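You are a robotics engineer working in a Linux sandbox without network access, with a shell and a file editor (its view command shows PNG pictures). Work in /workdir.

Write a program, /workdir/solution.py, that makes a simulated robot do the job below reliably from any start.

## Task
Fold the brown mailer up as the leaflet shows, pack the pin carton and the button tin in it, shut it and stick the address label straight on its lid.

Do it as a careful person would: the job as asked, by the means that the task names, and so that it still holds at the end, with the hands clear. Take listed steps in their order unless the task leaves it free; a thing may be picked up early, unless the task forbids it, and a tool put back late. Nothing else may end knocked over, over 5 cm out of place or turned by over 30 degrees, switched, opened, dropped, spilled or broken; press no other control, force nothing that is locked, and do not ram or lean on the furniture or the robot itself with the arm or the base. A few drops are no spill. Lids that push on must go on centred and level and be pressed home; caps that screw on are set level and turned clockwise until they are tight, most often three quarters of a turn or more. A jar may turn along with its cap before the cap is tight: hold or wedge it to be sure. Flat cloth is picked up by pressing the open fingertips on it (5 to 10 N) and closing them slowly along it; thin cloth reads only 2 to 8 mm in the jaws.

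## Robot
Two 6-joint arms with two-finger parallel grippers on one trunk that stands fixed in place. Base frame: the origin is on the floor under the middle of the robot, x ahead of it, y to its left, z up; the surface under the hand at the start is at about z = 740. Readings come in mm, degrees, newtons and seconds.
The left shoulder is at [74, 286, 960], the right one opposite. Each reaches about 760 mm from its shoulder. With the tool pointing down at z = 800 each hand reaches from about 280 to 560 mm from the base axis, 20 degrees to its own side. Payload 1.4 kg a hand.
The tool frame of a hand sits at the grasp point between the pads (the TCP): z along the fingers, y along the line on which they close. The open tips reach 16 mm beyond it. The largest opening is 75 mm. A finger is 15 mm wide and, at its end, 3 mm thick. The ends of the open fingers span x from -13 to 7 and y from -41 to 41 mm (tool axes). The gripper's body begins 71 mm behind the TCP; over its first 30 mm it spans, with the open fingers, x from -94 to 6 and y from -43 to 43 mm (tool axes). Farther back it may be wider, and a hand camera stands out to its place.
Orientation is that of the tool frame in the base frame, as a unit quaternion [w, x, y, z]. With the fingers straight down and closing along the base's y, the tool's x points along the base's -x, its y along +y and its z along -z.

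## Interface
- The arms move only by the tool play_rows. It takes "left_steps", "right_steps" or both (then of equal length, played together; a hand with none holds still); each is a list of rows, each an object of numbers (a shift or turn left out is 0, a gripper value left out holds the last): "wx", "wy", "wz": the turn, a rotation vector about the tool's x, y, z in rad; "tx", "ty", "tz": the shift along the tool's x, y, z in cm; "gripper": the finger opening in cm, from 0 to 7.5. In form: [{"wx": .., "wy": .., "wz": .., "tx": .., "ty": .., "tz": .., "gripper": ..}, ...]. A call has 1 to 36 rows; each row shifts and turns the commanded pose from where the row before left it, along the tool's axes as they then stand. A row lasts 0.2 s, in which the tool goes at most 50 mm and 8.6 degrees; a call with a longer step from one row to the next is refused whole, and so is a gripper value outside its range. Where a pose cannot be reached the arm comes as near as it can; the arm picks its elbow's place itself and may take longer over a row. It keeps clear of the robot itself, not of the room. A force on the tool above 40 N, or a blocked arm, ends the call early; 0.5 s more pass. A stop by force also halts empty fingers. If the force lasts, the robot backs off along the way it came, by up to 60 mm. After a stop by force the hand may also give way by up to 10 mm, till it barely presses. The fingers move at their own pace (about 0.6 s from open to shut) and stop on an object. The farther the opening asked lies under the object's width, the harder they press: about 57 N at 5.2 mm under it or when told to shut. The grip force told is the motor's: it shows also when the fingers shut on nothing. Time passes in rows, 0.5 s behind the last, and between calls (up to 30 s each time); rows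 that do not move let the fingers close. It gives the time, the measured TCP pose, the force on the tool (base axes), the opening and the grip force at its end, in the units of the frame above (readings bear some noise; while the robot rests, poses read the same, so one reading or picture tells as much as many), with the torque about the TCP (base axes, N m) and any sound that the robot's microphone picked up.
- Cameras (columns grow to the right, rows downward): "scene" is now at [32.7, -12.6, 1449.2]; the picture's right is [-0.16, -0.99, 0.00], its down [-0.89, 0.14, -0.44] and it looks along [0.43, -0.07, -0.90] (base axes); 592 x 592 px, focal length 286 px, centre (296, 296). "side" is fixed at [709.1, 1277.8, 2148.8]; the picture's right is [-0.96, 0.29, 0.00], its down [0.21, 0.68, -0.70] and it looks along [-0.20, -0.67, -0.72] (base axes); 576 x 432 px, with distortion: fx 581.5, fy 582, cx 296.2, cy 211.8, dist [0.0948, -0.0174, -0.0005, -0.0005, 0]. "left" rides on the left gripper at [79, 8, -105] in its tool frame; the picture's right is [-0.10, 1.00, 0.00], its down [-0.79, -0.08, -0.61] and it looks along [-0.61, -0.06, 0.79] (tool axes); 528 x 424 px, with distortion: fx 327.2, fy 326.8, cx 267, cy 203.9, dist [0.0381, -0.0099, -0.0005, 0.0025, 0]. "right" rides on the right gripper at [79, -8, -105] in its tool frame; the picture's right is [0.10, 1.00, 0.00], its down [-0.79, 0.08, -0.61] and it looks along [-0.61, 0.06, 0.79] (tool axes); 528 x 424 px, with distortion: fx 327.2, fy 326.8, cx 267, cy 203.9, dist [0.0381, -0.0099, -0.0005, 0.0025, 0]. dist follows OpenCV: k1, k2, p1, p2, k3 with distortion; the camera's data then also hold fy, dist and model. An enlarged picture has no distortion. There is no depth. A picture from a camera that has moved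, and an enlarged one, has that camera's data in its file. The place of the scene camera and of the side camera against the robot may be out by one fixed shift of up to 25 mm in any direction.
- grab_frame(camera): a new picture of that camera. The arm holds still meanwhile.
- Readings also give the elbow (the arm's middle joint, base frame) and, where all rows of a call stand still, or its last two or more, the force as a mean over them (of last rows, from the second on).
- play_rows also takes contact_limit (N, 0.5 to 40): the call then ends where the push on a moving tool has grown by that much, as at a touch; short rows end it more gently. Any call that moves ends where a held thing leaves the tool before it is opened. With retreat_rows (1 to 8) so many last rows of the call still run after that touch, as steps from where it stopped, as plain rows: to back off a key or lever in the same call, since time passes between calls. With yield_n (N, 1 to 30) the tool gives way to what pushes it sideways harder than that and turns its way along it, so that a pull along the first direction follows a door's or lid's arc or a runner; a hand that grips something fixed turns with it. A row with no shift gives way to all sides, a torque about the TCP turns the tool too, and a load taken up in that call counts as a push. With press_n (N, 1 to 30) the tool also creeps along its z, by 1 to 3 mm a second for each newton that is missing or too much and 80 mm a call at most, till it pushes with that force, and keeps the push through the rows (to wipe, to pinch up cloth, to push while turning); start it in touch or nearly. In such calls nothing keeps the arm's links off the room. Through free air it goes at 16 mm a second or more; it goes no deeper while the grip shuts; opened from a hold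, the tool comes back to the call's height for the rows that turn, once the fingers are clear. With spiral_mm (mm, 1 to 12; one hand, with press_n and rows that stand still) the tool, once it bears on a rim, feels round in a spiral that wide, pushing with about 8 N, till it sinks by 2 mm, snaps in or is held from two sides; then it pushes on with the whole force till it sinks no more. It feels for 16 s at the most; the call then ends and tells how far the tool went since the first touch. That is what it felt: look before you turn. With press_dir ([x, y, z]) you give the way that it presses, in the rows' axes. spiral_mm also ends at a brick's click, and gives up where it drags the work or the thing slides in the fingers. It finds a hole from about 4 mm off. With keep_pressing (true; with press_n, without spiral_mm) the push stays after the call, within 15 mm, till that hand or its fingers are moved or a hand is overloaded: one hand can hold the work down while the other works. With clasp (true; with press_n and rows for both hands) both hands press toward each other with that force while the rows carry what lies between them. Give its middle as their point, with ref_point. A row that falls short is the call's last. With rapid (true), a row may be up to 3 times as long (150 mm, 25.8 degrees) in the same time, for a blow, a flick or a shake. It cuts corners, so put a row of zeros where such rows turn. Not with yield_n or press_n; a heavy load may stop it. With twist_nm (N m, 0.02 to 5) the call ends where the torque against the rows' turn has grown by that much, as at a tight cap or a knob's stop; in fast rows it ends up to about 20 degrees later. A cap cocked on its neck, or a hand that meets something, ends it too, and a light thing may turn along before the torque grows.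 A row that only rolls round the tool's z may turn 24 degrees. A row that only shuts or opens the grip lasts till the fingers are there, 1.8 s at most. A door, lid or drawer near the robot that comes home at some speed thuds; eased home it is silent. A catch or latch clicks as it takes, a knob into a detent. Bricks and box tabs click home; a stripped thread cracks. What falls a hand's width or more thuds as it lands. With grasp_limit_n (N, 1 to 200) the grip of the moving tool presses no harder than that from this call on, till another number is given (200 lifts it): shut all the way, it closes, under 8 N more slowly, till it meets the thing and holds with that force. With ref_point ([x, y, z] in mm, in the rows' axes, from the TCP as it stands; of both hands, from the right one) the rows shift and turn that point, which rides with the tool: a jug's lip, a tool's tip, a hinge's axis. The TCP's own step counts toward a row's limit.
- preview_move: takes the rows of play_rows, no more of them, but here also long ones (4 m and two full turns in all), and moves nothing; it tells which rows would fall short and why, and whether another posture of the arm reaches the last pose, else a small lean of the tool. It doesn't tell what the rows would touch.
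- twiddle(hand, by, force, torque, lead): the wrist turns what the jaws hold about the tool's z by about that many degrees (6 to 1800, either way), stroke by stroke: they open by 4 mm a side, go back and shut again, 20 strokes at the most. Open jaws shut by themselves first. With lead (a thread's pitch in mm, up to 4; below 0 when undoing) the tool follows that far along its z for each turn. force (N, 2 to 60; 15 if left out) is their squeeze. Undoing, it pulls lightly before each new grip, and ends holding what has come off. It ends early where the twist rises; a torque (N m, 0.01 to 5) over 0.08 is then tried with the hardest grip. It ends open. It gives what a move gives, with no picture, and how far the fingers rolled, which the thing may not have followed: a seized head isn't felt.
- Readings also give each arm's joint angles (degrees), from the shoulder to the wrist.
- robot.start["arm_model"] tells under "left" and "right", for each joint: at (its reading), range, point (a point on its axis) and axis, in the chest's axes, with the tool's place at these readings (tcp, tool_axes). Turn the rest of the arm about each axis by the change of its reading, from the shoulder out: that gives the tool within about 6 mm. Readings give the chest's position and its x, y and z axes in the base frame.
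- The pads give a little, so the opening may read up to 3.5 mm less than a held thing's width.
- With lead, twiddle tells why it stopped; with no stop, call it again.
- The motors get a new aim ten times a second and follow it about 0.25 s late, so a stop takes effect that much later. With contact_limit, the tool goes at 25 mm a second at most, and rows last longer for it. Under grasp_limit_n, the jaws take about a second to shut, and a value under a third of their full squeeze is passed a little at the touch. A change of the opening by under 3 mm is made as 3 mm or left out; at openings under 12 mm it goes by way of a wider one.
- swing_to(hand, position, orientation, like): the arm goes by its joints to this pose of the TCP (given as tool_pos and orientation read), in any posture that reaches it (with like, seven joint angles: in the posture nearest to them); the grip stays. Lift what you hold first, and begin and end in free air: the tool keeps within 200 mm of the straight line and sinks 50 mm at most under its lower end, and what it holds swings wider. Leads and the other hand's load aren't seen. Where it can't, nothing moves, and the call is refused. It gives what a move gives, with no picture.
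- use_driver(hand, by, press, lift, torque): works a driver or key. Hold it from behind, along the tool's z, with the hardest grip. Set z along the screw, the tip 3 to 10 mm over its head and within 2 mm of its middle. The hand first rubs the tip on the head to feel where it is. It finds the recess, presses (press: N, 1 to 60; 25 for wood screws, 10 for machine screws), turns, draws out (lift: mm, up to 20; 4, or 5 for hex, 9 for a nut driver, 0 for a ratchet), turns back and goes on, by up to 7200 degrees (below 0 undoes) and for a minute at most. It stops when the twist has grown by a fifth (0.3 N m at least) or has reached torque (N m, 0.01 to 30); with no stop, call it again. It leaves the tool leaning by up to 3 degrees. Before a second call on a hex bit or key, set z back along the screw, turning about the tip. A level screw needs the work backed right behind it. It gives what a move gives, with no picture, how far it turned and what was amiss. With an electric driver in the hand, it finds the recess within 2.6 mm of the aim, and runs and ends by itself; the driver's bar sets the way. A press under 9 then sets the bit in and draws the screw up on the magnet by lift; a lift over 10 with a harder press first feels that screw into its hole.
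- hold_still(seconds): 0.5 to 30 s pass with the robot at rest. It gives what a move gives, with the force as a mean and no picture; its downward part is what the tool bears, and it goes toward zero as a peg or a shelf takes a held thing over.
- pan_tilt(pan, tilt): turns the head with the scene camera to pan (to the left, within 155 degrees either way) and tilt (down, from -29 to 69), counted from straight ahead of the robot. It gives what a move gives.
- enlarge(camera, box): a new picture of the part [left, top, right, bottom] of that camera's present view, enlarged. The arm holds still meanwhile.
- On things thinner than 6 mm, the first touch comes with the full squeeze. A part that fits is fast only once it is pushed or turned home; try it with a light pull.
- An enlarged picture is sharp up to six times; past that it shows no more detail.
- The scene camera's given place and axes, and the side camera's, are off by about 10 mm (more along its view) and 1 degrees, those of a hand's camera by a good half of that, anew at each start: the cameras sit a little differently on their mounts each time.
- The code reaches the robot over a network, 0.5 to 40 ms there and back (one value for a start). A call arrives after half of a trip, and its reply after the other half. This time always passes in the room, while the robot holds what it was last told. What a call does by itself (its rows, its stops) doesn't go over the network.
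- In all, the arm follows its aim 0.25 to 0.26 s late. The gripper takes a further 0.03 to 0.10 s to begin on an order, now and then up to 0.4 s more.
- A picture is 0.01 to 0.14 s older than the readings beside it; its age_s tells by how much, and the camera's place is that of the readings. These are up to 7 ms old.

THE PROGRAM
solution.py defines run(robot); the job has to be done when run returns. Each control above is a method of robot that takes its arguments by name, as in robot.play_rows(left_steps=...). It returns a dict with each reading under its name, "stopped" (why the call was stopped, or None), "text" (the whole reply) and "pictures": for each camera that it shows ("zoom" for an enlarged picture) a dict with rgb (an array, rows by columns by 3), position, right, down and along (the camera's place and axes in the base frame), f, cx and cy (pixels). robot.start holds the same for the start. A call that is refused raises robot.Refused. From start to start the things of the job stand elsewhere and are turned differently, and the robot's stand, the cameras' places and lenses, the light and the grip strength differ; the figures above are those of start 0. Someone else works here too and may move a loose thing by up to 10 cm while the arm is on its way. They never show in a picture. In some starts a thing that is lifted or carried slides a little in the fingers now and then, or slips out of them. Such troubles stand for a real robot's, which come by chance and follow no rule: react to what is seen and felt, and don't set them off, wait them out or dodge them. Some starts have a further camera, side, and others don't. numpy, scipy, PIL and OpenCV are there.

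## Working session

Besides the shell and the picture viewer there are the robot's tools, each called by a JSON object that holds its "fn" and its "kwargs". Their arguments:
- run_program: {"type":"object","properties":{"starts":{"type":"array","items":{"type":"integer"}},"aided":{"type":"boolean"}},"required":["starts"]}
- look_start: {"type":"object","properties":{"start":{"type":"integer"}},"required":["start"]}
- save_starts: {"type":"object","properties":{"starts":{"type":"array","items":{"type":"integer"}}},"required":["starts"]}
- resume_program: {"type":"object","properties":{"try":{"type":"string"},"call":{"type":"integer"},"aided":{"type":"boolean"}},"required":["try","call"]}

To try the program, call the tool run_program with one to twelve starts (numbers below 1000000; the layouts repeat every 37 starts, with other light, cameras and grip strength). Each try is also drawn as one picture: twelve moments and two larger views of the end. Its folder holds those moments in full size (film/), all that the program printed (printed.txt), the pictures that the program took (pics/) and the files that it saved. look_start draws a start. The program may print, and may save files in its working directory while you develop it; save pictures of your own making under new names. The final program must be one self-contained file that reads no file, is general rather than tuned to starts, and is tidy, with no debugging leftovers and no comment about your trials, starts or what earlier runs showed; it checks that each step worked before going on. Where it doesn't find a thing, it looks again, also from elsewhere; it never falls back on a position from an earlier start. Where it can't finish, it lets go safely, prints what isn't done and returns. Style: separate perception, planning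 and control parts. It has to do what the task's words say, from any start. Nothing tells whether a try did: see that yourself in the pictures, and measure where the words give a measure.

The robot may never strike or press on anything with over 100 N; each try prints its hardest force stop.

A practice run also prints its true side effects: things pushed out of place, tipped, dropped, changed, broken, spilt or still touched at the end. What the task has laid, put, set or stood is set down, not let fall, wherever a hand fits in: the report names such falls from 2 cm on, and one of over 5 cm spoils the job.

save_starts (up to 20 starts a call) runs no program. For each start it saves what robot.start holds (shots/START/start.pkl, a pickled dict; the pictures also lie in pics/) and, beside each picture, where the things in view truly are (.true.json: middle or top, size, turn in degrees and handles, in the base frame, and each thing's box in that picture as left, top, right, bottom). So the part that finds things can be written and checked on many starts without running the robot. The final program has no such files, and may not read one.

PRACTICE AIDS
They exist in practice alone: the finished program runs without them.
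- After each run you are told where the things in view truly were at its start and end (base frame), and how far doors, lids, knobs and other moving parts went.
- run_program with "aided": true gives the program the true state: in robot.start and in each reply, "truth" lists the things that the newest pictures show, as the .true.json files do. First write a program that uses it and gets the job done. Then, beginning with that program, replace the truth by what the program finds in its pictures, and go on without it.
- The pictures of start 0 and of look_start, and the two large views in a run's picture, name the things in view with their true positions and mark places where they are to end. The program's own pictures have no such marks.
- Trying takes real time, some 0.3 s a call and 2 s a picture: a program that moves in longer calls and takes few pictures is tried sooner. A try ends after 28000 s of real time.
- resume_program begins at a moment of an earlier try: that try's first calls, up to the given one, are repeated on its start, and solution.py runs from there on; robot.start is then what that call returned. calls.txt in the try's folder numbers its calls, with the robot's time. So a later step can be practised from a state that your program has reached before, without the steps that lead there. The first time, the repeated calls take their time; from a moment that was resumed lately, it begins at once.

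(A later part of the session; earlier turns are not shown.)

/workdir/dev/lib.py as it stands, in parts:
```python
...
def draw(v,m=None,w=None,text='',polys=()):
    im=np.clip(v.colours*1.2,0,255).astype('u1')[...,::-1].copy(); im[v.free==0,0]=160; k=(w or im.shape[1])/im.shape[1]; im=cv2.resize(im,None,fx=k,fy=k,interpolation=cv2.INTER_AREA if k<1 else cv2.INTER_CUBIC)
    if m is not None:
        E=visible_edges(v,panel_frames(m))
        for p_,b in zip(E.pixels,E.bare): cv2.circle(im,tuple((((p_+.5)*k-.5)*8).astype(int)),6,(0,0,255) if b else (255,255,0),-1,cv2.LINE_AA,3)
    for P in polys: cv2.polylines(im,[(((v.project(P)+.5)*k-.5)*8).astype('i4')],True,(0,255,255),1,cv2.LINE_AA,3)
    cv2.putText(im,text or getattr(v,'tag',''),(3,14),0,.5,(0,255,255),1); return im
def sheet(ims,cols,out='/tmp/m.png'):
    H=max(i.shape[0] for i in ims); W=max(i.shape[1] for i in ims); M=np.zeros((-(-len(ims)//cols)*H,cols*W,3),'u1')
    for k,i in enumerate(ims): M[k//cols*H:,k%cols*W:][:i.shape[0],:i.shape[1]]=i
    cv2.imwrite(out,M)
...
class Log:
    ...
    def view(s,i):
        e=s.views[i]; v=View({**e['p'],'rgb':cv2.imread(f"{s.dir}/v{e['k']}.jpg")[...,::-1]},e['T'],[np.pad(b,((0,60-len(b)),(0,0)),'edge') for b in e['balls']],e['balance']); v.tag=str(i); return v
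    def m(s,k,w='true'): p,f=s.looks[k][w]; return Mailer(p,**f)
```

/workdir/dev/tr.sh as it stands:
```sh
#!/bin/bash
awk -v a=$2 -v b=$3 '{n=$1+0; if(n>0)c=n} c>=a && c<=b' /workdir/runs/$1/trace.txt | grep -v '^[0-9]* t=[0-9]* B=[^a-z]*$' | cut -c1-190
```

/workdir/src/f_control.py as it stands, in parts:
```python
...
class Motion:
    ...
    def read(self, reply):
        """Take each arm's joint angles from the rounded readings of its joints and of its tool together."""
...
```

```bash
cd /workdir && dev/tr.sh 119_start20 619 640 | cut -c1-170; echo; dev/tr.sh 119_start29 589 612| cut -c1-170; echo; dev/tr.sh 119_start6 633 654 | cut -c1-170
```

```text
619 t=1656 l tip=[-152 55 129] e=[-1 -1 -1] F=[2 -4 1] w=37 B=[430 101 -80],0  
620 t=1659 l tip=[-67 54 90] e=[-1 -0 -2] F=[-2 3 0] w=37 B=[431 100 -80],0  
621 t=1660 l tip=[-68 53 90] e=[-0 0 -1] F=[-2 5 -3] w=37 B=[431 99 -81],0  
623 t=1662 l tip=[-68 54 92] e=[-1 1 0] F=[-0 5 -3] w=37 B=[431 99 -81],0  
624 t=1664 l tip=[-68 55 92] e=[-1 -0 0] F=[0 -2 0] w=2 B=[430 98 -80],0  
625 t=1670 r tip=[173 80 123] e=[-2 0 1] F=[-2 -5 1] w=14 B=[430 98 -80],0  
626 t=1672 r tip=[116 78 105] e=[-0 -1 -2] F=[2 8 -3] w=14 B=[430 98 -80],0  
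627 t=1673 r tip=[116 78 106] e=[-0 -1 -1] F=[1 1 -1] w=14 B=[430 98 -80],0  
628 t=1674 r tip=[117 79 108] e=[1 0 0] F=[1 8 -2] w=14 B=[430 98 -80],0  
629 t=1680 l tip=[-65 54 92] e=[-2 1 1] F=[-2 -3 1] w=2 r tip=[63 53 94] e=[2 -2 4] F=[5 -7 4] w=5 B=[432 103 -80],0 wR=172 
631 t=1689 l tip=[-65 50 92] e=[-2 2 0] F=[-3 3 2] w=31 r tip=[62 54 94] e=[1 -0 4] F=[4 -6 4] w=5 B=[434 105 -82],0 wL=-2 
632 t=1692 l tip=[-149 46 133] e=[1 -0 3] F=[3 -5 0] w=31 B=[434 105 -82],0  
633 t=1694 l tip=[-172 70 138] e=[1 0 4] F=[3 -4 -0] w=14 B=[434 105 -82],0  
634 t=1697 l tip=[-124 70 104] e=[-4 1 -3] F=[-2 5 -2] w=14 B=[436 104 -82],0 wL=3 
635 t=1698 l tip=[-120 69 107] e=[-0 1 -1] F=[-3 6 -3] w=14 B=[436 105 -82],0  
636 t=1705 l tip=[-65 37 88] e=[-3 -4 -2] F=[-1 -3 -1] w=0 r tip=[61 52 94] e=[2 3 4] F=[4 -3 3] w=4 B=[442 105 -84],0 wL=146 
638 t=1715 l tip=[-139 17 127] e=[2 -1 3] F=[3 -3 -0] w=37 r tip=[63 52 94] e=[1 4 4] F=[1 -3 3] w=4 B=[443 109 -85],0 wL=84 
639 t=1718 r tip=[149 49 113] e=[-1 2 1] F=[-2 -7 2] w=37 B=[441 109 -86],0 wR=104 
640 t=1723 l tip=[-139 -85 290] e=[-0 -1 4] F=[-1 -0 -4] w=75 B=[441 109 -86],0  

589 t=1584 r tip=[150 52 130] e=[-1 -1 -0] F=[-3 -6 0] w=36 B=[454 29 -86],0  
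590 t=1587 r tip=[65 52 91] e=[0 -1 -1] F=[1 -6 2] w=36 B=[454 29 -86],0  
591 t=1588 r tip=[66 55 93] e=[-0 3 2] F=[0 -6 2] w=36 B=[454 30 -85],0  
592 t=1588 r tip=[67 51 89] e=[1 -2 -3] F=[2 5 -1] w=36 B=[454 30 -85],0  
593 t=1589 r tip=[67 54 92] e=[0 2 1] F=[-0 6 -2] w=36 B=[454 31 -85],0  
594 t=1592 r tip=[68 53 93] e=[1 2 2] F=[-1 -5 0] w=2 B=[456 31 -85],0  
595 t=1596 l tip=[-177 69 122] e=[-1 -4 -0] F=[3 -7 1] w=14 B=[457 31 -86],0  
596 t=1598 l tip=[-118 73 108] e=[-1 1 -0] F=[-1 2 0] w=14 B=[457 31 -86],0  
598 t=1600 l tip=[-118 72 106] e=[-1 -1 -2] F=[-3 3 0] w=14 B=[457 31 -86],0  
599 t=1601 l tip=[-118 74 108] e=[-0 1 -1] F=[1 -3 -0] w=14 B=[457 31 -86],0  
600 t=1608 l tip=[-60 51 91] e=[-0 -0 1] F=[-4 -1 3] w=5 r tip=[65 51 93] e=[1 2 2] F=[2 3 -0] w=2 B=[459 29 -86],0 wL=172 
602 t=1617 l tip=[-60 51 91] e=[0 0 1] F=[-2 -3 2] w=5 r tip=[64 47 93] e=[1 3 2] F=[0 -2 0] w=31 B=[461 27 -84],0  
603 t=1620 r tip=[150 42 133] e=[-1 0 2] F=[-3 -7 -0] w=31 B=[461 27 -84],0  
604 t=1622 r tip=[174 65 131] e=[-0 -0 2] F=[-1 -1 1] w=14 B=[461 26 -84],0  
605 t=1624 l tip=[-59 50 91] e=[-1 1 1] F=[-5 -1 2] w=5 r tip=[131 64 103] e=[9 3 -5] F=[9 6 -1] w=14 B=[464 29 -83],0 wR=-3 
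606 t=1625 r tip=[130 63 104] e=[6 2 -5] F=[12 8 -1] w=14 B=[465 31 -83],0 wR=-1 
607 t=1626 r tip=[129 61 103] e=[5 1 -5] F=[9 -5 -1] w=14 B=[466 32 -83],0 wR=2 
608 t=1627 r tip=[129 61 105] e=[4 2 -3] F=[10 -1 -1] w=14 B=[466 32 -83],0  
609 t=1634 l tip=[-61 50 91] e=[-1 4 1] F=[-2 -1 2] w=5 r tip=[45 28 103] e=[-15 -8 13] F=[3 3 -1] w=0 B=[469 26 -81],0 wR=151 
611 t=1644 r tip=[129 8 130] e=[-15 -3 12] F=[-4 -4 1] w=38 B=[470 25 -80],0 wR=87 
612 t=1648 l tip=[-146 51 111] e=[1 -1 -1] F=[3 -5 1] w=38 B=[465 25 -78],0 wL=104 

633 t=1725 l tip=[-149 54 130] e=[2 -0 -1] F=[1 -0 2] w=36 B=[306 -20 -100],0  
634 t=1728 l tip=[-64 51 91] e=[1 -3 -0] F=[-1 -3 1] w=36 B=[306 -20 -100],0  
635 t=1728 l tip=[-65 56 93] e=[1 2 2] F=[-1 -4 2] w=36 B=[306 -21 -100],0  
636 t=1729 l tip=[-65 54 91] e=[0 -1 -1] F=[-1 3 -0] w=36 B=[305 -21 -100],0  
638 t=1732 l tip=[-65 55 91] e=[-0 0 -0] F=[0 0 -0] w=2 B=[305 -20 -100],0  
639 t=1737 r tip=[176 81 122] e=[-1 1 -1] F=[-1 -2 2] w=14 B=[305 -20 -100],0  
640 t=1739 r tip=[118 81 109] e=[-0 2 1] F=[1 1 1] w=14 B=[305 -20 -100],0  
641 t=1740 r tip=[119 80 108] e=[0 1 0] F=[1 2 0] w=14 B=[305 -20 -100],0  
642 t=1748 r tip=[61 53 91] e=[-0 -2 1] F=[5 -1 7] w=5 B=[307 -19 -100],0 wR=172 
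644 t=1756 l tip=[-64 51 91] e=[-1 1 -1] F=[-2 4 -2] w=30 B=[309 -18 -101],0  
645 t=1759 l tip=[-150 46 131] e=[0 0 1] F=[4 -4 2] w=30 B=[309 -18 -102],0  
646 t=1762 l tip=[-173 68 136] e=[1 -1 1] F=[-2 5 -1] w=14 B=[310 -18 -102],0  
647 t=1764 l tip=[-122 71 107] e=[-3 0 -1] F=[-2 5 -1] w=14 B=[310 -18 -102],0  
648 t=1765 l tip=[-120 72 107] e=[-0 1 -1] F=[-3 5 -1] w=14 B=[310 -18 -102],0  
649 t=1766 l tip=[-120 71 108] e=[-1 0 -0] F=[-1 5 -1] w=14 B=[310 -18 -102],0  
650 t=1773 l tip=[-61 55 91] e=[-1 1 1] F=[-5 3 3] w=5 B=[308 -18 -101],0 wL=172 
652 t=1783 l tip=[-141 38 124] e=[1 -1 0] F=[2 -4 1] w=37 B=[308 -16 -101],0 wL=102 
653 t=1787 r tip=[151 44 111] e=[-1 1 -1] F=[-2 -2 1] w=37 B=[309 -17 -101],0 wR=104 
654 t=1792 r tip=[210 -72 302] e=[0 1 1] F=[1 0 -1] w=75 B=[309 -17 -101],0  
```

```bash
cd /workdir && cat src/c_see.py
```

```text
# =========================================================================== perception: pictures

# Tints, as log(red / green) and log(blue / green), once a camera's colours are balanced on the table.
TABLE_TINT = np.array([-0.11, -0.29])


def tint_of(colours):
    logs = np.log(colours + 4)
    return logs[..., ::2] - logs[..., 1:2]


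def soft_step(values, low, high):
    return np.clip((values - low) / (high - low), 0, 1)


def table_grid(xs, ys, z=TABLE):
    return np.stack(np.meshgrid(xs, ys, z, indexing="ij"), -1)[:, :, 0].astype(float)


class View:
    """A picture without distortion, the frame of its camera, and where the robot is not in the way."""

    def __init__(self, picture, T, robot_balls=(), balance=None):
        self.T, self.f, self.middle = T, picture["f"], np.array([picture["cx"], picture["cy"]]) - 0.5
        self.colours = cv2.GaussianBlur(picture["rgb"].astype(np.float32), (0, 0), 0.8)
        self.free = np.ones(self.colours.shape[:2], np.uint8)
        for balls, part in product(robot_balls, Arm.PARTS):
            self.cover(balls[part], 1.15 * Arm.RADII[part] + 1.5)
        self.balance = self.table_balance() if balance is None else balance
        self.colours *= self.balance
        self.tint = tint_of(self.colours)

    def cover(self, centres, radii):
        ahead = self.depth(centres) > radii + 12
        rim = turn(EZ, np.arange(0, 360, 30))[..., 0] @ self.T[:3, :3].T
        if ahead.any():
            pixels = self.project(centres[ahead, None] + radii[ahead, None, None] * rim).reshape(-1, 2)
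            cv2.fillConvexPoly(self.free, cv2.convexHull(np.clip(pixels, -9000, 9000).astype(np.int32)), 0)

    def hide(self, solid):
        """Leave out of account what a solid covers."""
        rim = np.vstack([solid.outline, along_outline(solid.outline, 40)[0]])
        corners = apply(solid.T, np.vstack([rim + share * solid.thickness * EZ for share in np.linspace(-0.5, 0.5, 5)]))
        self.cover(corners, np.full(len(corners), 3))

    def table_balance(self):
        """Factors that give the table, as the commonest greenish colour, its usual tint and brightness."""
        grid = table_grid(np.arange(330, 700, 4), np.arange(-560, 560, 4))
        colours = self.at(self.colours, grid)[self.at(self.free, grid) > 0]
        tints = tint_of(colours)
        near = norm(tints - TABLE_TINT) < 0.2
        if near.sum() < 300:
            raise Trouble("the table is not to be seen")
        for _ in range(3):
            near = norm(tints - np.median(tints[near], 0)) < 0.07
        return 110 * np.exp([TABLE_TINT[0], 0, TABLE_TINT[1]]) / np.median(colours[near], 0)

    def depth(self, points):
        return (points - self.T[:3, 3]) @ self.T[:3, 2]

    def project(self, points):
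        local = (points - self.T[:3, 3]) @ self.T[:3, :3]
        return local[..., :2] / np.maximum(local[..., 2:], 1) * self.f + self.middle

    def rays(self, pixels):
        return (pixels - self.middle) / self.f @ self.T[:3, :2].T + self.T[:3, 2]

    def pick(self, image, pixels):
        """Values of an image at the nearest pixels; zero outside it and where the robot is."""
        rows, columns = self.free.shape
        u, v = np.moveaxis(np.rint(pixels).astype(int), -1, 0)
        inside = (u >= 0) & (u < columns) & (v >= 0) & (v < rows)
        u, v = u * inside, v * inside
        return (image[v, u].T * (inside * self.free[v, u]).T).T

    def at(self, image, points):
        return self.pick(image, self.project(points))

    @cached_property
    def card(self):
        """From 0 to 1, how much each pixel looks like card."""
        red, blue = np.moveaxis(self.tint, -1, 0)
        return soft_step(red - blue, 0.33, 0.44) * soft_step(red, 0.07, 0.14)

    @cached_property
    def table(self):
        return soft_step(norm(self.tint - TABLE_TINT), 0.16, 0.08)

    @cached_property
    def brown(self):
        """How much of the card's colour there is in each pixel: none in the table, in grey and in the card's cut edges."""
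        return self.colours @ np.float32([1, -0.6, -0.4])


# =========================================================================== perception: the mailer

class Blank:
    """Points along the panels' edges and on their faces, and a chart of the panels with a cell for each mm."""

    CORNER = np.array([-220, -120])

    def __init__(self):
        self.chart = np.full((400, 440), -1, np.int8)
        rims = []
        for index, (_, _, _, outline) in enumerate(PANELS.values()):
            cv2.fillPoly(self.chart, [np.rint(outline[:, :2] - self.CORNER).astype(np.int32)], index)
            points, normals = along_outline(outline, 6, 2)
            rims.append(np.c_[points, normals, np.full(len(points), index)])
        rims = np.vstack(rims)
        rims = rims[(abs(rims[:, 0]) < 214) | (abs(abs(rims[:, 1]) - 29) > 12)]  # the tabs are left out
        self.points, self.normals, self.panel = rims[:, :3], rims[:, 3:6], rims[:, 6].astype(int)
        rows, columns = np.nonzero(self.chart[::12, ::12] >= 0)
        self.faces = np.c_[12 * np.c_[columns, rows] + self.CORNER, 0 * rows]
        self.face_panel = self.chart[12 * rows, 12 * columns]
        self.hanging = np.array([[each in hanging_on(name) for name in PANELS] for each in PANELS])

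    def hits(self, frames, eye, rays):
        """For each panel and ray, at what depth they meet; infinite where they do not."""
        local = frames[:, :3, :3].transpose(0, 2, 1)
        eyes, rays = local @ (eye - frames[:, :3, 3])[..., None], local @ rays.T
        depth = -eyes[:, 2] / (rays[:, 2] + 1e-9)
        x, y = (np.clip(eyes[:, i] + depth * rays[:, i] - self.CORNER[i] + 0.5, 0, size - 1).astype(int)
                for i, size in enumerate(self.chart.shape[::-1]))
        return np.where(self.chart[y, x] == np.arange(len(frames))[:, None], depth, np.inf)


BLANK = Blank()
Edges = namedtuple("Edges", "panel points pixels outward length bare")
Edges.__doc__ = """Points on the edges that a view should show; bare ones have no card behind them."""


def panel_frames(mailer):
    return mailer.base @ mailer.frames


def placed(frames, points):
    return np.einsum("nij,nj->ni", frames[:, :3, :3], points) + frames[:, :3, 3]


def visible_edges(view, frames):
    eye, own = view.T[:3, 3], frames[BLANK.panel]
    points, faces = placed(own, BLANK.points), own[:, :3, 2]
    facing = np.sign(((eye - points) * faces).sum(1))[:, None]
    points = points + facing * faces * CARD / 2
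    tangents = own[:, :3, 1] * BLANK.normals[:, :1] - own[:, :3, 0] * BLANK.normals[:, 1:2]
    pixels, depth = view.project(points), view.depth(points)
    along = (view.project(points + tangents) - pixels) * facing
    outward, scale = unit(along)[:, ::-1] * [-1, 1], view.f / depth
    middles = view.project(points - facing * faces * CARD / 2)
    inside, outside = (BLANK.hits(frames, eye, view.rays(middles + mm * scale[:, None] * outward)) for mm in (-2.5, 3.5))
    behind, far = frames[outside.argmin(0), :3], outside.min(0)
    flush = (abs((behind[..., 2] * faces).sum(1)) > 0.85) & (abs(((points - behind[..., 3]) * behind[..., 2]).sum(1)) < 3)
    flush &= np.isfinite(far)
    seen = (inside.argmin(0) == BLANK.panel) & np.isfinite(inside.min(0)) & ~flush & (far > depth - 6)
    seen &= view.pick(view.free, pixels) > 0
    return Edges(*(each[seen] for each in (BLANK.panel, points, pixels, outward, norm(along) / scale, np.isinf(far))))


def measure_edges(view, edges, reach):
    """For each edge point, how far outward (mm) the picture shows the edge, in what direction, and how surely."""
    scale, offsets = view.f / view.depth(edges.points), np.linspace(-reach - 1, reach + 1, int(4 * reach) + 9)
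    pixels = edges.pixels[:, None] + (offsets * scale[:, None])[..., None] * edges.outward[:, None]
    inner, outer = (map_coordinates(view.brown, (pixels + step * edges.outward[:, None]).T[::-1], order=1, mode="nearest").T
                    for step in (-1.2, 1.2))
    fall = np.where(edges.bare[:, None], inner - outer, np.maximum(inner - outer, 0.7 * (outer - inner)))
    fall *= view.pick(view.card, pixels - 3 * edges.outward[:, None]) > 0.3
    rows, best = np.arange(len(fall)), (fall * (1 - 0.5 * abs(offsets) / reach))[:, 1:-1].argmax(1) + 1
    a, b, c = (fall[rows, best + i] for i in (-1, 0, 1))
    found = offsets[best] + (offsets[1] - offsets[0]) * np.clip((a - c) / np.minimum(2 * (a - 2 * b + c), -1e-6), -1, 1)
    sure = soft_step(b / (np.maximum(inner, outer)[rows, best].clip(0) + 8), 0.05, 0.2) * (abs(found) < reach)
    rays = view.rays(edges.pixels)
    across = view.rays(edges.pixels + edges.outward) - rays
    direction = unit(np.cross(rays, np.cross(across, view.T[:3, 2])))
    return found * (direction * unit(across)).sum(1), direction, sure * edges.length * np.where(edges.bare, 1, 0.5)


def twist_rates(points, directions, centre):
    """How far points move along directions for each part of a small turn about a centre, and of a shift."""
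    return np.c_[np.cross(points - centre, directions), directions]


def twist_about(centre, six):
    return frame(centre) @ small_frame(six) @ frame(-centre)


def likely_place(views, mailer, places):
    """That one of the places at which most of the mailer lies on what looks like card, and the share that does."""
    points = placed(mailer.frames[BLANK.face_panel], BLANK.faces)[::2]
    shares = []
    for chunk in np.array_split(places, len(places) // 2000 + 1):
        bases = level_frame(chunk, TABLE + CARD / 2)
        spots = points @ bases[:, :3, :3].transpose(0, 2, 1) + bases[:, None, :3, 3]
        shares.append(np.mean([view.at(view.card - (1 + view.table) / 2, spots).mean(1) for view in views], 0))
    shares = np.concatenate(shares)
    return places[shares.argmax()], 2 * shares.max()


def places_around(place, mm, degrees, count=9, turns=9):
    shifts = np.linspace(-mm, mm, count)
    return place + np.array(list(product(shifts, shifts, np.linspace(-degrees, degrees, turns))))


def locate(views, mailer, mm, degrees):
    """Where the mailer lies, within so many mm and degrees of where it is thought to, and how well that fits."""
    found = []
    for yaw in np.arange(-(degrees // 30), degrees // 30 + 1) * 30:
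        place = mailer.place + yaw * EZ
        for search in ((mm, 10, 2 * int(mm / 30) + 3, 3), (18, 9, 7, 7), (5, 2, 5, 5)):
            place, share = likely_place(views, mailer, places_around(place, *search))
        found.append((share, tuple(place)))
    share, place = max(found)
    return mailer.but(place), share


def camera_by_blank(view, mailer):
    """Move a view's camera to where it must be to see the mailer as it does.

    Gives the covariance of that frame about the mailer's base, or None if too little of the mailer is seen.
    """
    centre, frames = mailer.base[:3, 3], panel_frames(mailer)
    for reach in (22, 16, 12, 8, 5, 3, 2, 2):
        edges = visible_edges(view, frames)
        if len(edges.panel) < 60:
            return None
        misses, directions, sure = measure_edges(view, edges, reach)
        rates, step = twist_rates(edges.points, directions, centre), np.zeros(6)
        for _ in range(4):
            weighted = rates.T * sure / (1 + ((misses - rates @ step) / (reach / 5)) ** 2)
            information = weighted @ rates + np.diag([300] * 3 + [0.002] * 3)
            step = np.linalg.solve(information, weighted @ misses)
        view.T = inverse(twist_about(centre, step)) @ view.T
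    return np.linalg.inv(information) if sure @ (abs(misses) < 1) > 0.6 * edges.length.sum() else None


# =========================================================================== perception: calibration

Sighting = namedtuple("Sighting", "arm q way camera spread")


def calibrate(arms, sightings, mailer):
    """Fit the arms' errors and the mailer's place to sightings, which hold camera frames against the mailer's base."""
    expected = np.r_[np.radians([0.5, 0.5, 0.5, 2.5, 2.5, 2.5, 0.35, 0.35, 0.35]), 4, 4, 9, 7, 7, 4]
    noise = np.diag(np.r_[np.radians([0.08] * 3), [0.5] * 3] ** 2)
    weights = [np.linalg.inv(np.linalg.cholesky(each.spread + noise)) for each in sightings]

    def misses(values):
        for arm, errors in zip(arms, values[3:].reshape(2, -1) * expected):
            arm.offsets, arm.mount_error, arm.shift = np.split(errors, [6, 12])
        base, rows = mailer.but(mailer.place + values[:3]).base, []
        for (arm, q, way, camera, _), weight in zip(sightings, weights):
            miss = base @ camera @ inverse(arm.camera_at(q, way))
            six = weight @ np.r_[rotvec(miss), apply(miss, base[:3, 3]) - base[:3, 3]]
            rows.append(six / (1 + norm(six) / 12) ** 0.6)
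        return np.r_[np.ravel(rows), values[3:], values[:3] / 40]

    values = least_squares(misses, np.zeros(33), method="lm", xtol=1e-4, ftol=1e-4).x
    misses(values)
    return mailer.but(mailer.place + values[:3])


# =========================================================================== perception: the other things

def looks_like(view, name):
    """Where a view shows the colour of an item, or of paper: masks for different light, the second of which holds in any."""
    red, blue = np.moveaxis(view.tint, -1, 0)
    if name == "pin carton":
        return [(red > least) & (blue > -cast) & (view.colours[..., 0] > light)
                for least, cast, light in ((0.2, 0.12, 40), (0.09, 0.12, 70), (-0.01, 0.12, 170), (-0.04, 0.16, 115), (0.35, 0.22, 30))]
    if name == "button tin":
        return [(red < most) & (blue > least) & (blue < 0.08) & (view.colours[..., 1] > light)
                for most, least, light in ((-0.35, -0.22, 25), (-0.22, -0.22, 25), (-0.05, -0.19, 55), (-0.02, -0.12, 110))]
    return [(view.colours[..., 2] > light) & (red - blue < 0.3) & (red > -0.06) for light in (115, 75, 170)]


def outlines(mask):
    return cv2.findContours(mask, cv2.RETR_EXTERNAL, cv2.CHAIN_APPROX_SIMPLE)[0]


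def find_patch(view, name, size, plane, within):
    """Frame of a rectangle of a thing's colour in a plane, near its origin, and how far (mm) its sides are from size."""
    cell = max(0.5, within / 250)
    steps = np.arange(-within, within, cell)
    masks = view.at(np.stack(looks_like(view, name), -1), apply(plane, table_grid(steps, steps, 0)))
    speck, *gaps = (cv2.getStructuringElement(cv2.MORPH_ELLIPSE, (int(mm / cell) | 1,) * 2) for mm in (11, 5, 28))
    found = []
    for mask, across in product(np.moveaxis(masks, -1, 0).astype(np.uint8, order="C"), gaps):
        mask = cv2.fillPoly(0 * mask, outlines(cv2.morphologyEx(mask, cv2.MORPH_CLOSE, across)), 1)
        for outline in outlines(cv2.morphologyEx(mask, cv2.MORPH_OPEN, speck)):
            middle, sides, yaw = cv2.minAreaRect(steps[outline[:, 0, ::-1]].astype(np.float32, order="C"))
            if (sides[0] > sides[1]) != (size[0] > size[1]):
                sides, yaw = sides[::-1], yaw + 90
            inside = cv2.fillPoly(0 * mask, [outline], 1) > 0
            if inside.sum() * cell ** 2 > 0.65 * np.prod(sides) and masks[inside, 1].mean() > 0.02:
                found.append((plane @ level_frame([*middle, wrap(yaw, 180)], 0), abs(np.subtract(sides, size)).max()))
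    return min(found, key=lambda each: each[1], default=(None, np.inf))


def find_thing(view, name, near, within):
    """Frame of an item or of the label, and its error in size; the label's y leads onto its dark feeder."""
    T, error = find_patch(view, name, ITEMS.get(name, LABEL), frame(near), within)
    if T is None or name in ITEMS:
        return T, error
    red, blue = np.moveaxis(view.tint, -1, 0)
    grey = (blue > -0.1) & (abs(red) < 0.2) & (view.colours[..., 1] < 150)
    around = np.array([[-42, 28, 0], [-42, 55, 0], [0, 60, 0], [42, 55, 0], [42, 28, 0]])
    ways = [T, T @ frame(rotation=turn(EZ, 180))]
    counts = [view.at(grey, apply(each, around)).sum() for each in ways]
    return ways[np.argmax(counts)], error if max(counts) > 2 else np.inf


def table_chart(views):
    """Cells of the table's plane, those in which some view shows the table, and those in which one shows paper."""
    grid = table_grid(np.arange(100, 1000, 4), np.arange(-640, 640, 4))
    bare = np.any([view.at(view.table, grid) > 0.6 for view in views], 0).astype(np.uint8)
    bare = cv2.morphologyEx(cv2.morphologyEx(bare, cv2.MORPH_OPEN, np.ones((3, 9))), cv2.MORPH_CLOSE, np.ones((3, 7)))
    return grid, bare > 0, np.any([view.at(looks_like(view, "paper")[0], grid) for view in views], 0)


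def find_table_edge(views):
    """The table's near edge, as a line (x, y, offset) with its normal pointing onto the table."""
    grid, bare, _ = table_chart(views)
    firsts = grid[bare.argmax(0), np.arange(bare.shape[1])][bare.any(0)]
    lines = np.array([[cosd(skew), sind(skew), -x] for skew in range(-16, 17) for x in range(110, 460, 3)])
    behind = lines[:, :2] @ firsts[:, :2].T + lines[:, 2:]
    return lines[((abs(behind) < 7).sum(1) - (behind < -12).sum(1)).argmax()]


def find_leaflet(views):
    """A solid round the leaflet, which stands on the table and leans back."""
    grid, bare, paper = table_chart(views)
    covered = cv2.morphologyEx((paper & ~bare & (grid[..., 0] > 520) & (abs(grid[..., 1]) < 480)).astype(np.uint8), cv2.MORPH_OPEN, np.ones((3, 3)))
    count, groups, sizes, _ = cv2.connectedComponentsWithStats(covered)
    if count < 2 or sizes[1:, cv2.CC_STAT_AREA].max() < 900:
        return None
    cells = grid[groups == 1 + sizes[1:, cv2.CC_STAT_AREA].argmax()]
    cells = cells[cells[:, 0] < cells[:, 0].min() + 140]
    outline = cells[cv2.convexHull(cells[:, :2].astype(np.float32), returnPoints=False).ravel()]
    foot = outline[outline[:, 0].argmin()]
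    return Prism(about(foot, EY, 15) @ frame(foot + 110 * EZ), outline - foot, 380)
```

```bash
cd /workdir && cat dev/lib.py; sed -n '/^class Eyes/,$p' src/f_control.py; ls runs/119_start6 | tr '\n' ' ' | cut -c1-600; du -sh runs; ls runs/*/v0.jpg | tr '\n' ' '
```

```text
import sys,pickle,re,glob,json,time
for _f in sorted(glob.glob('/workdir/src/*.py')): exec(compile(open(_f).read(),_f,'exec'))
np.set_printoptions(suppress=True,linewidth=200,precision=1,legacy="1.25")
def layout(i):
    o={}
    for f in glob.glob(f'/workdir/shots/{i}/pics/*.true.json'):
        d=json.load(open(f)); d=d if isinstance(d,list) else d.get('things',d)
        for t in d: o[t['name']]=t
    return o
def shot(i): return pickle.load(open(f'/workdir/shots/{i}/start.pkl','rb'))
def offline(i,edge=300,leaf=760):
    st=shot(i);tr=layout(i);W=World()
    for n in ('pin carton','button tin'):
        if n in tr: t=tr[n]; W.things[n]=Prism(level_frame([*t['centre'][:2],t['yaw']],748.5),rectangle(*t['size'][:2]),17)
    if 'address label' in tr: t=tr['address label']; W.things['feeder']=Prism(level_frame([*t['centre'][:2],t['yaw']],777.5)@frame([0,28,0]),rectangle(120,143),75)
    W.things['leaflet']=Prism(frame([leaf+30,30,880]),rectangle(60,420),280)
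    W.edge=np.array([1,0,-float(edge)]); b=tr['brown mailer']; W.mailer=Mailer([*b['centre'][:2],b['yaw']])
    return W,Planner(W,[Arm(st,h) for h in HANDS])
def settle_plan(W,P,ways,say=True):
    for k in range(8):
        t=time.time();s,h=ways(W.mailer);p=P.here(s,h)
        if p:
            if say: print(' ok',p.arm.hand,p.stroke.poses[0][:3,2],p.stroke.poses[0][:3,3],W.mailer.place,'hold' if p.hold else '',p.hold.poses[2][:3,3] if p.hold else '',round(time.time()-t,1))
            return p
        p,pl=P.shift(s,h)
        if say: print('   drag',p.arm.hand,pl,'lift' if (pl==W.mailer.place).all() else 'press' if p.stroke.work[-1].force is not None else 'grip',round(time.time()-t,1))
        W.mailer=(p.stroke.leave[-1].shape or W.mailer).but(pl)
    raise Trouble('drags')
def selfcheck(st,m):
    out=[]
    for s,p in zip(st.steps,Arm.hand_balls(st.poses,st.openings)):
        R=Arm.RADII[:len(p)]; sh=s.shape or m
        d=sh.distances(p)-R; d[among(st.touches)|sh.flat,:34]=999; a,b=np.unravel_index(d.argmin(),d.shape)
        out.append(f"{d.min():.0f}:{list(PANELS)[a]}/{b}")
    return ' '.join(out)
def reachmap(P,S,arm=1,rs=range(300,640,40),step=15):
    a=P.arms[arm]; print('yaw-bearing ',' '.join(f'{y:4d}' for y in range(-180,180,step)))
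    for r in rs:
        b=-30*a.side; pl=np.array([[a.shoulder[0]+r*cosd(b),a.shoulder[1]+r*sind(b),y+b] for y in range(-180,180,step)])
        sl=np.max([P.slack(a,st,level_frame(pl,741.4)) for st in S],0); print(f'{r:11d} ',' '.join(f'{s:4.0f}' if s>2.5 else '   .' for s in sl))
def load_ck(run,n):
    import io,zlib,base64
    class U(pickle.Unpickler):
        def persistent_load(s,k): return globals().get(k)
    g={}; exec(open(f'/workdir/runs/{run}/ck{n}.txt').read(),g)
    return U(io.BytesIO(zlib.decompress(base64.b64decode(g['STATE'])))).load()[0]
def placemap(P,S,H=None,xs=(380,440,500,560),ys=(-80,0,80),step=20,margin=0):
    th=P.world.things; P.world.things={}; e=P.world.edge; P.world.edge=np.array([1,0,-320.])
    print('     yaw ',' '.join(f'{y:4d}' for y in range(-180,180,step)))
    for x in xs:
        for y in ys:
            out=[]
            for yaw in range(-180,180,step):
                p=P.choose(S,H,level_frame([[x,y,yaw]],741.4),margin)[1]
                out.append('   '+(p.arm.hand[0] if p else '.'))
            print(f'{x:4d} {y:4d}',' '.join(out))
    P.world.things=th; P.world.edge=e
def chk(P,S,H=None): p=P.here(S,H); print(len(S),H and len(H),P.here(S) is not None,p and (p.arm.hand,p.stroke.poses[2][:3,2]),p and p.hold and p.hold.poses[2][:3,2:].T.ravel()); return p
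def pairs(P,S,H):
    b=P.world.mailer.base
    def fit(X): return [(a,s,P.try_stroke(a,s,b,0)) for a in P.arms for s in X if P.slack(a,s,b[None])[0]>2.5 and P.try_stroke(a,s,b,0) is not None]
    out=[]
    for (a,s,B),(h,t,O) in product(fit(S),fit(H)):
        if a is not h:
            D=norm(B[:,:,None]-O[len(t.work)-1])-Arm.RADII[:,None]-Arm.RADII
            out.append((D.min().round(),np.unravel_index(D.argmin(),D.shape),a.hand,s.poses[2][:3,2],t.poses[2][:3,2:].T.ravel()))
    for o in sorted(out,key=lambda o:-o[0])[:4]: print(o)
def pm(P,S,H=None,xs=(400,440,480),ys=(-60,0,60),tag=''):
    W=P.world; print(tag,len(S),H and len(H)); th,e=W.things,W.edge; W.things=World().things; W.things['leaflet']=W.things['leaflet'].at(frame([1300,0,890])); W.edge=np.array([1,0,-320.])
    for x in xs:
        print(x,' | '.join(''.join((lambda p:(p.arm.hand[0] if p else '.'))(P.choose(S,H,level_frame([[x,y,yaw]],741.4),4)[1]).translate(str.maketrans('lr.','LR_') if yaw==-90 else {}) for yaw in range(-170,0,10)) for y in ys))
    W.things,W.edge=th,e
def load_views(path):
    d=pickle.load(open(path if path[0]=='/' else f'/workdir/runs/{path}.pkl','rb')); V=[]
    for e in d['views']:
        v=View({**e['p'],'rgb':cv2.imdecode(e['png'],1)},e['T'],[np.pad(b,((0,60-len(b)),(0,0)),'edge') for b in e['balls']],e['balance']); v.tag=e['tag']; V.append(v)
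    return V,d
def draw(v,m=None,w=None,text='',polys=()):
    im=np.clip(v.colours*1.2,0,255).astype('u1')[...,::-1].copy(); im[v.free==0,0]=160; k=(w or im.shape[1])/im.shape[1]; im=cv2.resize(im,None,fx=k,fy=k,interpolation=cv2.INTER_AREA if k<1 else cv2.INTER_CUBIC)
    if m is not None:
        E=visible_edges(v,panel_frames(m))
        for p_,b in zip(E.pixels,E.bare): cv2.circle(im,tuple((((p_+.5)*k-.5)*8).astype(int)),6,(0,0,255) if b else (255,255,0),-1,cv2.LINE_AA,3)
    for P in polys: cv2.polylines(im,[(((v.project(P)+.5)*k-.5)*8).astype('i4')],True,(0,255,255),1,cv2.LINE_AA,3)
    cv2.putText(im,text or getattr(v,'tag',''),(3,14),0,.5,(0,255,255),1); return im
def sheet(ims,cols,out='/tmp/m.png'):
    H=max(i.shape[0] for i in ims); W=max(i.shape[1] for i in ims); M=np.zeros((-(-len(ims)//cols)*H,cols*W,3),'u1')
    for k,i in enumerate(ims): M[k//cols*H:,k%cols*W:][:i.shape[0],:i.shape[1]]=i
    cv2.imwrite(out,M)
def offline(i):
    st=shot(i);tr=layout(i);W=World(); A=[Arm(st,h) for h in HANDS]; V=[]; b=tr['brown mailer']; W.mailer=m=Mailer([*b['centre'][:2],b['yaw']])
    for c,p in st['pictures'].items():
        if c in HANDS: continue
        v=View(p,camera_frame(p),[a.balls(a.q,75)[0] for a in A])
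        for a in A: v.cover(np.linspace(*linkage(a.q,a.side)[1][1:3],5),np.full(5,75.)); v.cover(a.balls(a.q,75)[0,52:57],np.full(5,70.))
        m2,sh=locate([v],m,60,0); v.T=m.base@inverse(m2.base)@v.T; V.append(v)
    W.edge=find_table_edge(V[:1]); W.things['leaflet']=find_leaflet(V)
    for n in ('pin carton','button tin'):
        if n in tr: t=tr[n]; W.things[n]=Prism(level_frame([*t['centre'][:2],t['yaw']],748.5),rectangle(*t['size'][:2]),17)
    if 'address label' in tr: t=tr['address label']; W.label=level_frame([*t['centre'][:2],t['yaw']],815); W.things['feeder']=Prism(W.label@frame([0,28,-37.5]),rectangle(120,143),75)
    return W,Planner(W,A)
def topview(W,ms=(),text=''):
    im=np.zeros((200,300,3),'u1'); f=lambda P:(np.c_[(675-P[:,1])/4.5,(930-P[:,0])/4.5]*8).astype('i4')
    im[:int((930+W.edge[2])/4.5)]=(40,70,40)
    for n,s in W.things.items():
        if s: cv2.fillPoly(im,[f(apply(s.T,s.outline-(110*EZ if n=='leaflet' else 0)))],(200,200,200),8,3)
    for m,c in zip(ms,[(60,120,190),(0,255,255),(255,255,0),(255,0,255)]*9):
        for n in PANELS: cv2.polylines(im,[f(apply(m.base@m.folded(n),HULLS[n]))],True,c,1,8,3)
    cv2.putText(im,text,(3,14),0,.5,(0,255,255),1); return im
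class Log:
    def __init__(s,run):
        s.dir=glob.glob(f'/workdir/runs/{run}*')[0]; s.__dict__.update(pickle.load(open(s.dir+'/log.pkl','rb'))); s.files=sorted(glob.glob(s.dir+'/pics/*zoom.png'),key=lambda f:int(f.split('/')[-1].split('_')[0]))
    def view(s,i):
        e=s.views[i]; v=View({**e['p'],'rgb':cv2.imread(f"{s.dir}/v{e['k']}.jpg")[...,::-1]},e['T'],[np.pad(b,((0,60-len(b)),(0,0)),'edge') for b in e['balls']],e['balance']); v.tag=str(i); return v
    def m(s,k,w='true'): p,f=s.looks[k][w]; return Mailer(p,**f)
class Eyes:
    """Takes views, and keeps what has been learnt about the cameras."""

    def __init__(self, robot, arms):
        self.robot, self.arms = robot, {arm.hand: arm for arm in arms}
        pictures = robot.start["pictures"]
        self.lenses = {name: (each["f"], [each["cx"], each["cy"]], each["rgb"].shape[1::-1]) for name, each in pictures.items()}
        self.fixed = {name: camera_frame(each) for name, each in pictures.items() if name not in HANDS}
        self.balances = {}

    def view(self, camera, points=None):
        """What a camera sees, enlarged to some points if they are given."""
        arm, (f, middle, size) = self.arms.get(camera), self.lenses[camera]
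        T, low, high = arm.camera_at(arm.q, arm.way) if arm else self.fixed[camera], np.zeros(2), np.array(size)
        if points is not None:
            local = apply(inverse(T), points)
            pixels = local[:, :2] / np.maximum(local[:, 2:], 1) * f + middle
            low = np.clip(pixels.min(0), 0, high - 60)
            high = np.clip(pixels.max(0), low + 60, high)
        picture = self.robot.enlarge(camera=camera, box=[int(each) for each in (*low, *high)])["pictures"]["zoom"]
        balls = [each.balls(each.q + each.strain(each.q), each.opening)[0] for each in self.arms.values()]
        view = View(picture, T, balls, self.balances.get(camera))
        self.balances[camera] = view.balance
        return view
calls.txt ck116.txt ck133.txt ck149.txt ck166.txt ck185.txt ck199.txt ck213.txt ck230.txt ck246.txt ck262.txt ck278.txt ck293.txt ck308.txt ck322.txt ck337.txt ck352.txt ck368.txt ck384.txt ck403.txt ck420.txt ck448.txt ck460.txt ck482.txt ck514.txt ck554.txt ck576.txt ck596.txt ck61.txt ck616.txt ck632.txt ck659.txt ck680.txt ck690.txt ck701.txt ck744.txt ck83.txt ck97.txt film film.png log.pkl m.png pics printed.txt solution.py trace.txt v0.jpg v1.jpg v10.jpg v100.jpg v101.jpg v102.jpg v103.jpg v104.jpg v105.jpg v106.jpg v107.jpg v108.jpg v109.jpg v11.jpg v110.jpg v111.jpg v112.jpg v113.jpg 
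931M	runs
runs/117_start28/v0.jpg runs/117_start7/v0.jpg runs/119_start1/v0.jpg runs/119_start20/v0.jpg runs/119_start28/v0.jpg runs/119_start29/v0.jpg runs/119_start5/v0.jpg runs/119_start6/v0.jpg runs/119_start7/v0.jpg runs/119_start9/v0.jpg 
```

```bash
cd /workdir && cat > /tmp/a.py <<'E'
exec(open('dev/lib.py').read())
L=Log('119_start6')
for k,l in enumerate(L.looks): print(k,l['n'],l['views'],{a:round(b) for a,b in l['true'][1].items() if abs(b-l['last'][1][a])>2},'pred',{a:round(b) for a,b in l['pred'][1].items() if abs(b-l['true'][1][a])>3},(l['pred'][0]-l['true'][0]).round())
ims=[]
for k in (8,18,26):
    for i in L.looks[k]['views']:
        v=L.view(i); print(v.colours.shape,v.f); ims.append(draw(v,L.m(k),480))
sheet(ims,len(L.looks[8]['views']))
E
python3 /tmp/a.py
```

```text
0 83 [40, 41, 42, 43] {} pred {} [0. 0. 0.]
1 97 [44, 45, 46, 47] {} pred {} [  4. -42.  14.]
2 116 [48, 49, 50, 51] {'back': 6} pred {'back': 36} [-1.  0.  0.]
3 133 [52, 53, 54, 55] {'back': 32} pred {'back': 39} [ 8. -1. -4.]
4 149 [56, 57, 58, 59] {'front': 10} pred {'front': 15} [-1.  0.  0.]
5 166 [60, 61, 62, 63] {'front': 18} pred {} [-3.  2.  1.]
6 185 [64, 65, 66, 67] {'front': 43} pred {'front': 26} [0. 0. 0.]
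7 199 [68, 69, 70, 71] {'front': 84} pred {'front': 79} [10.  1. -1.]
8 213 [72, 73, 74, 75] {} pred {} [ 1. -0.  1.]
9 230 [76, 77, 78, 79] {'back': 51} pred {} [ 3. -0. -1.]
10 246 [80, 81, 82, 83] {} pred {} [ 1. -0.  0.]
11 262 [84, 85, 86, 87] {'front': 79, 'back': 90, 'back_earR': -24, 'back_earL': -24} pred {'front': 84, 'back': 84, 'back_earR': -1, 'back_earL': 0} [0. 0. 0.]
12 278 [88, 89, 90, 91] {'front': 84} pred {} [2. 2. 0.]
13 293 [92, 93, 94, 95] {'back': 86, 'back_earR': 50} pred {'back_earR': 41} [0. 0. 0.]
14 308 [96, 97, 98, 99] {'back': 80, 'back_earR': 87} pred {'back': 86, 'back_earR': 71} [-1.  1.  0.]
15 322 [100, 101, 102, 103] {'front': 78, 'front_earR': 84} pred {'front': 84, 'front_earR': 71} [0. 0. 0.]
16 337 [104, 105, 106, 107] {'back_earL': 48} pred {'back_earL': 41} [0. 0. 0.]
17 352 [108, 109, 110, 111] {'back': 78, 'back_earL': 86} pred {'back': 81, 'back_earL': 71} [-0. -1.  0.]
18 368 [112, 113, 114, 115] {'front': 83} pred {} [3. 1. 0.]
19 384 [116, 117, 118, 119] {'front': 77, 'front_earL': 85} pred {'front': 83, 'front_earL': 71} [0. 0. 0.]
20 403 [120, 121, 122, 123] {'front': 84, 'outerL': 45} pred {'outerR': 8} [ 1. -0.  0.]
21 420 [124, 125, 126, 127] {'back': 91} pred {'back': 84} [-1.  1.  0.]
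22 448 [128, 129, 130, 131] {'front': 91, 'outerL': 90, 'topL': 82, 'innerL': 97, 'back_earL': 90, 'front_earL': 90} pred {'front': 86, 'topL': 90, 'innerL': 90, 'front_earL': 85} [ 8. -1.  0.]
23 460 [132, 133, 134, 135] {} pred {} [0. 3. 0.]
24 482 [136, 137, 138, 139] {'outerR': 43, 'front_earR': 86} pred {'outerR': 47} [ 3. -0.  1.]
25 514 [140, 141, 142, 143] {'outerR': 90, 'topR': 82, 'innerR': 97, 'back_earR': 90, 'front_earR': 90} pred {'topR': 90, 'innerR': 90, 'front_earR': 86} [ 2. -1.  0.]
26 554 [148, 149, 150, 151] {} pred {} [0. 0. 0.]
27 576 [152, 153, 154, 155] {'tuck': 18} pred {'tuck': 52} [ 8. -1. -1.]
28 596 [156, 157, 158, 159] {'tuck': 32} pred {'tuck': 53} [ 7. -2. -1.]
29 616 [160, 161, 162, 163] {'tuck': 66} pred {'tuck': 55} [ 1. -0.  0.]
30 632 [164, 165, 166, 167] {} pred {} [ 4. -0.  0.]
31 659 [168, 169, 170, 171] {'wingR': 104, 'wingL': 102} pred {} [-3. -3.  1.]
32 680 [172, 173, 174, 175] {'lid': 73, 'tuck': 101} pred {'lid': 91, 'tuck': 88} [11. -0.  7.]
33 690 [176, 177, 178, 179] {'lid': 92, 'tuck': 88} pred {} [0. 0. 0.]
34 701 [181, 182, 183, 184] {} pred {} [-2.  4.  3.]
35 744 [185, 186, 187, 188] {} pred {} [1. 1. 0.]
(592, 592, 3) 777.7
(425, 528, 3) 510.4
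(425, 528, 3) 478.3
(435, 576, 3) 1786.0
(592, 592, 3) 800.9
(425, 528, 3) 506.7
(425, 528, 3) 522.4
(435, 576, 3) 1403.0
(592, 592, 3) 1035.0
(425, 528, 3) 503.0
(425, 528, 3) 481.2
(435, 576, 3) 1647.7
```

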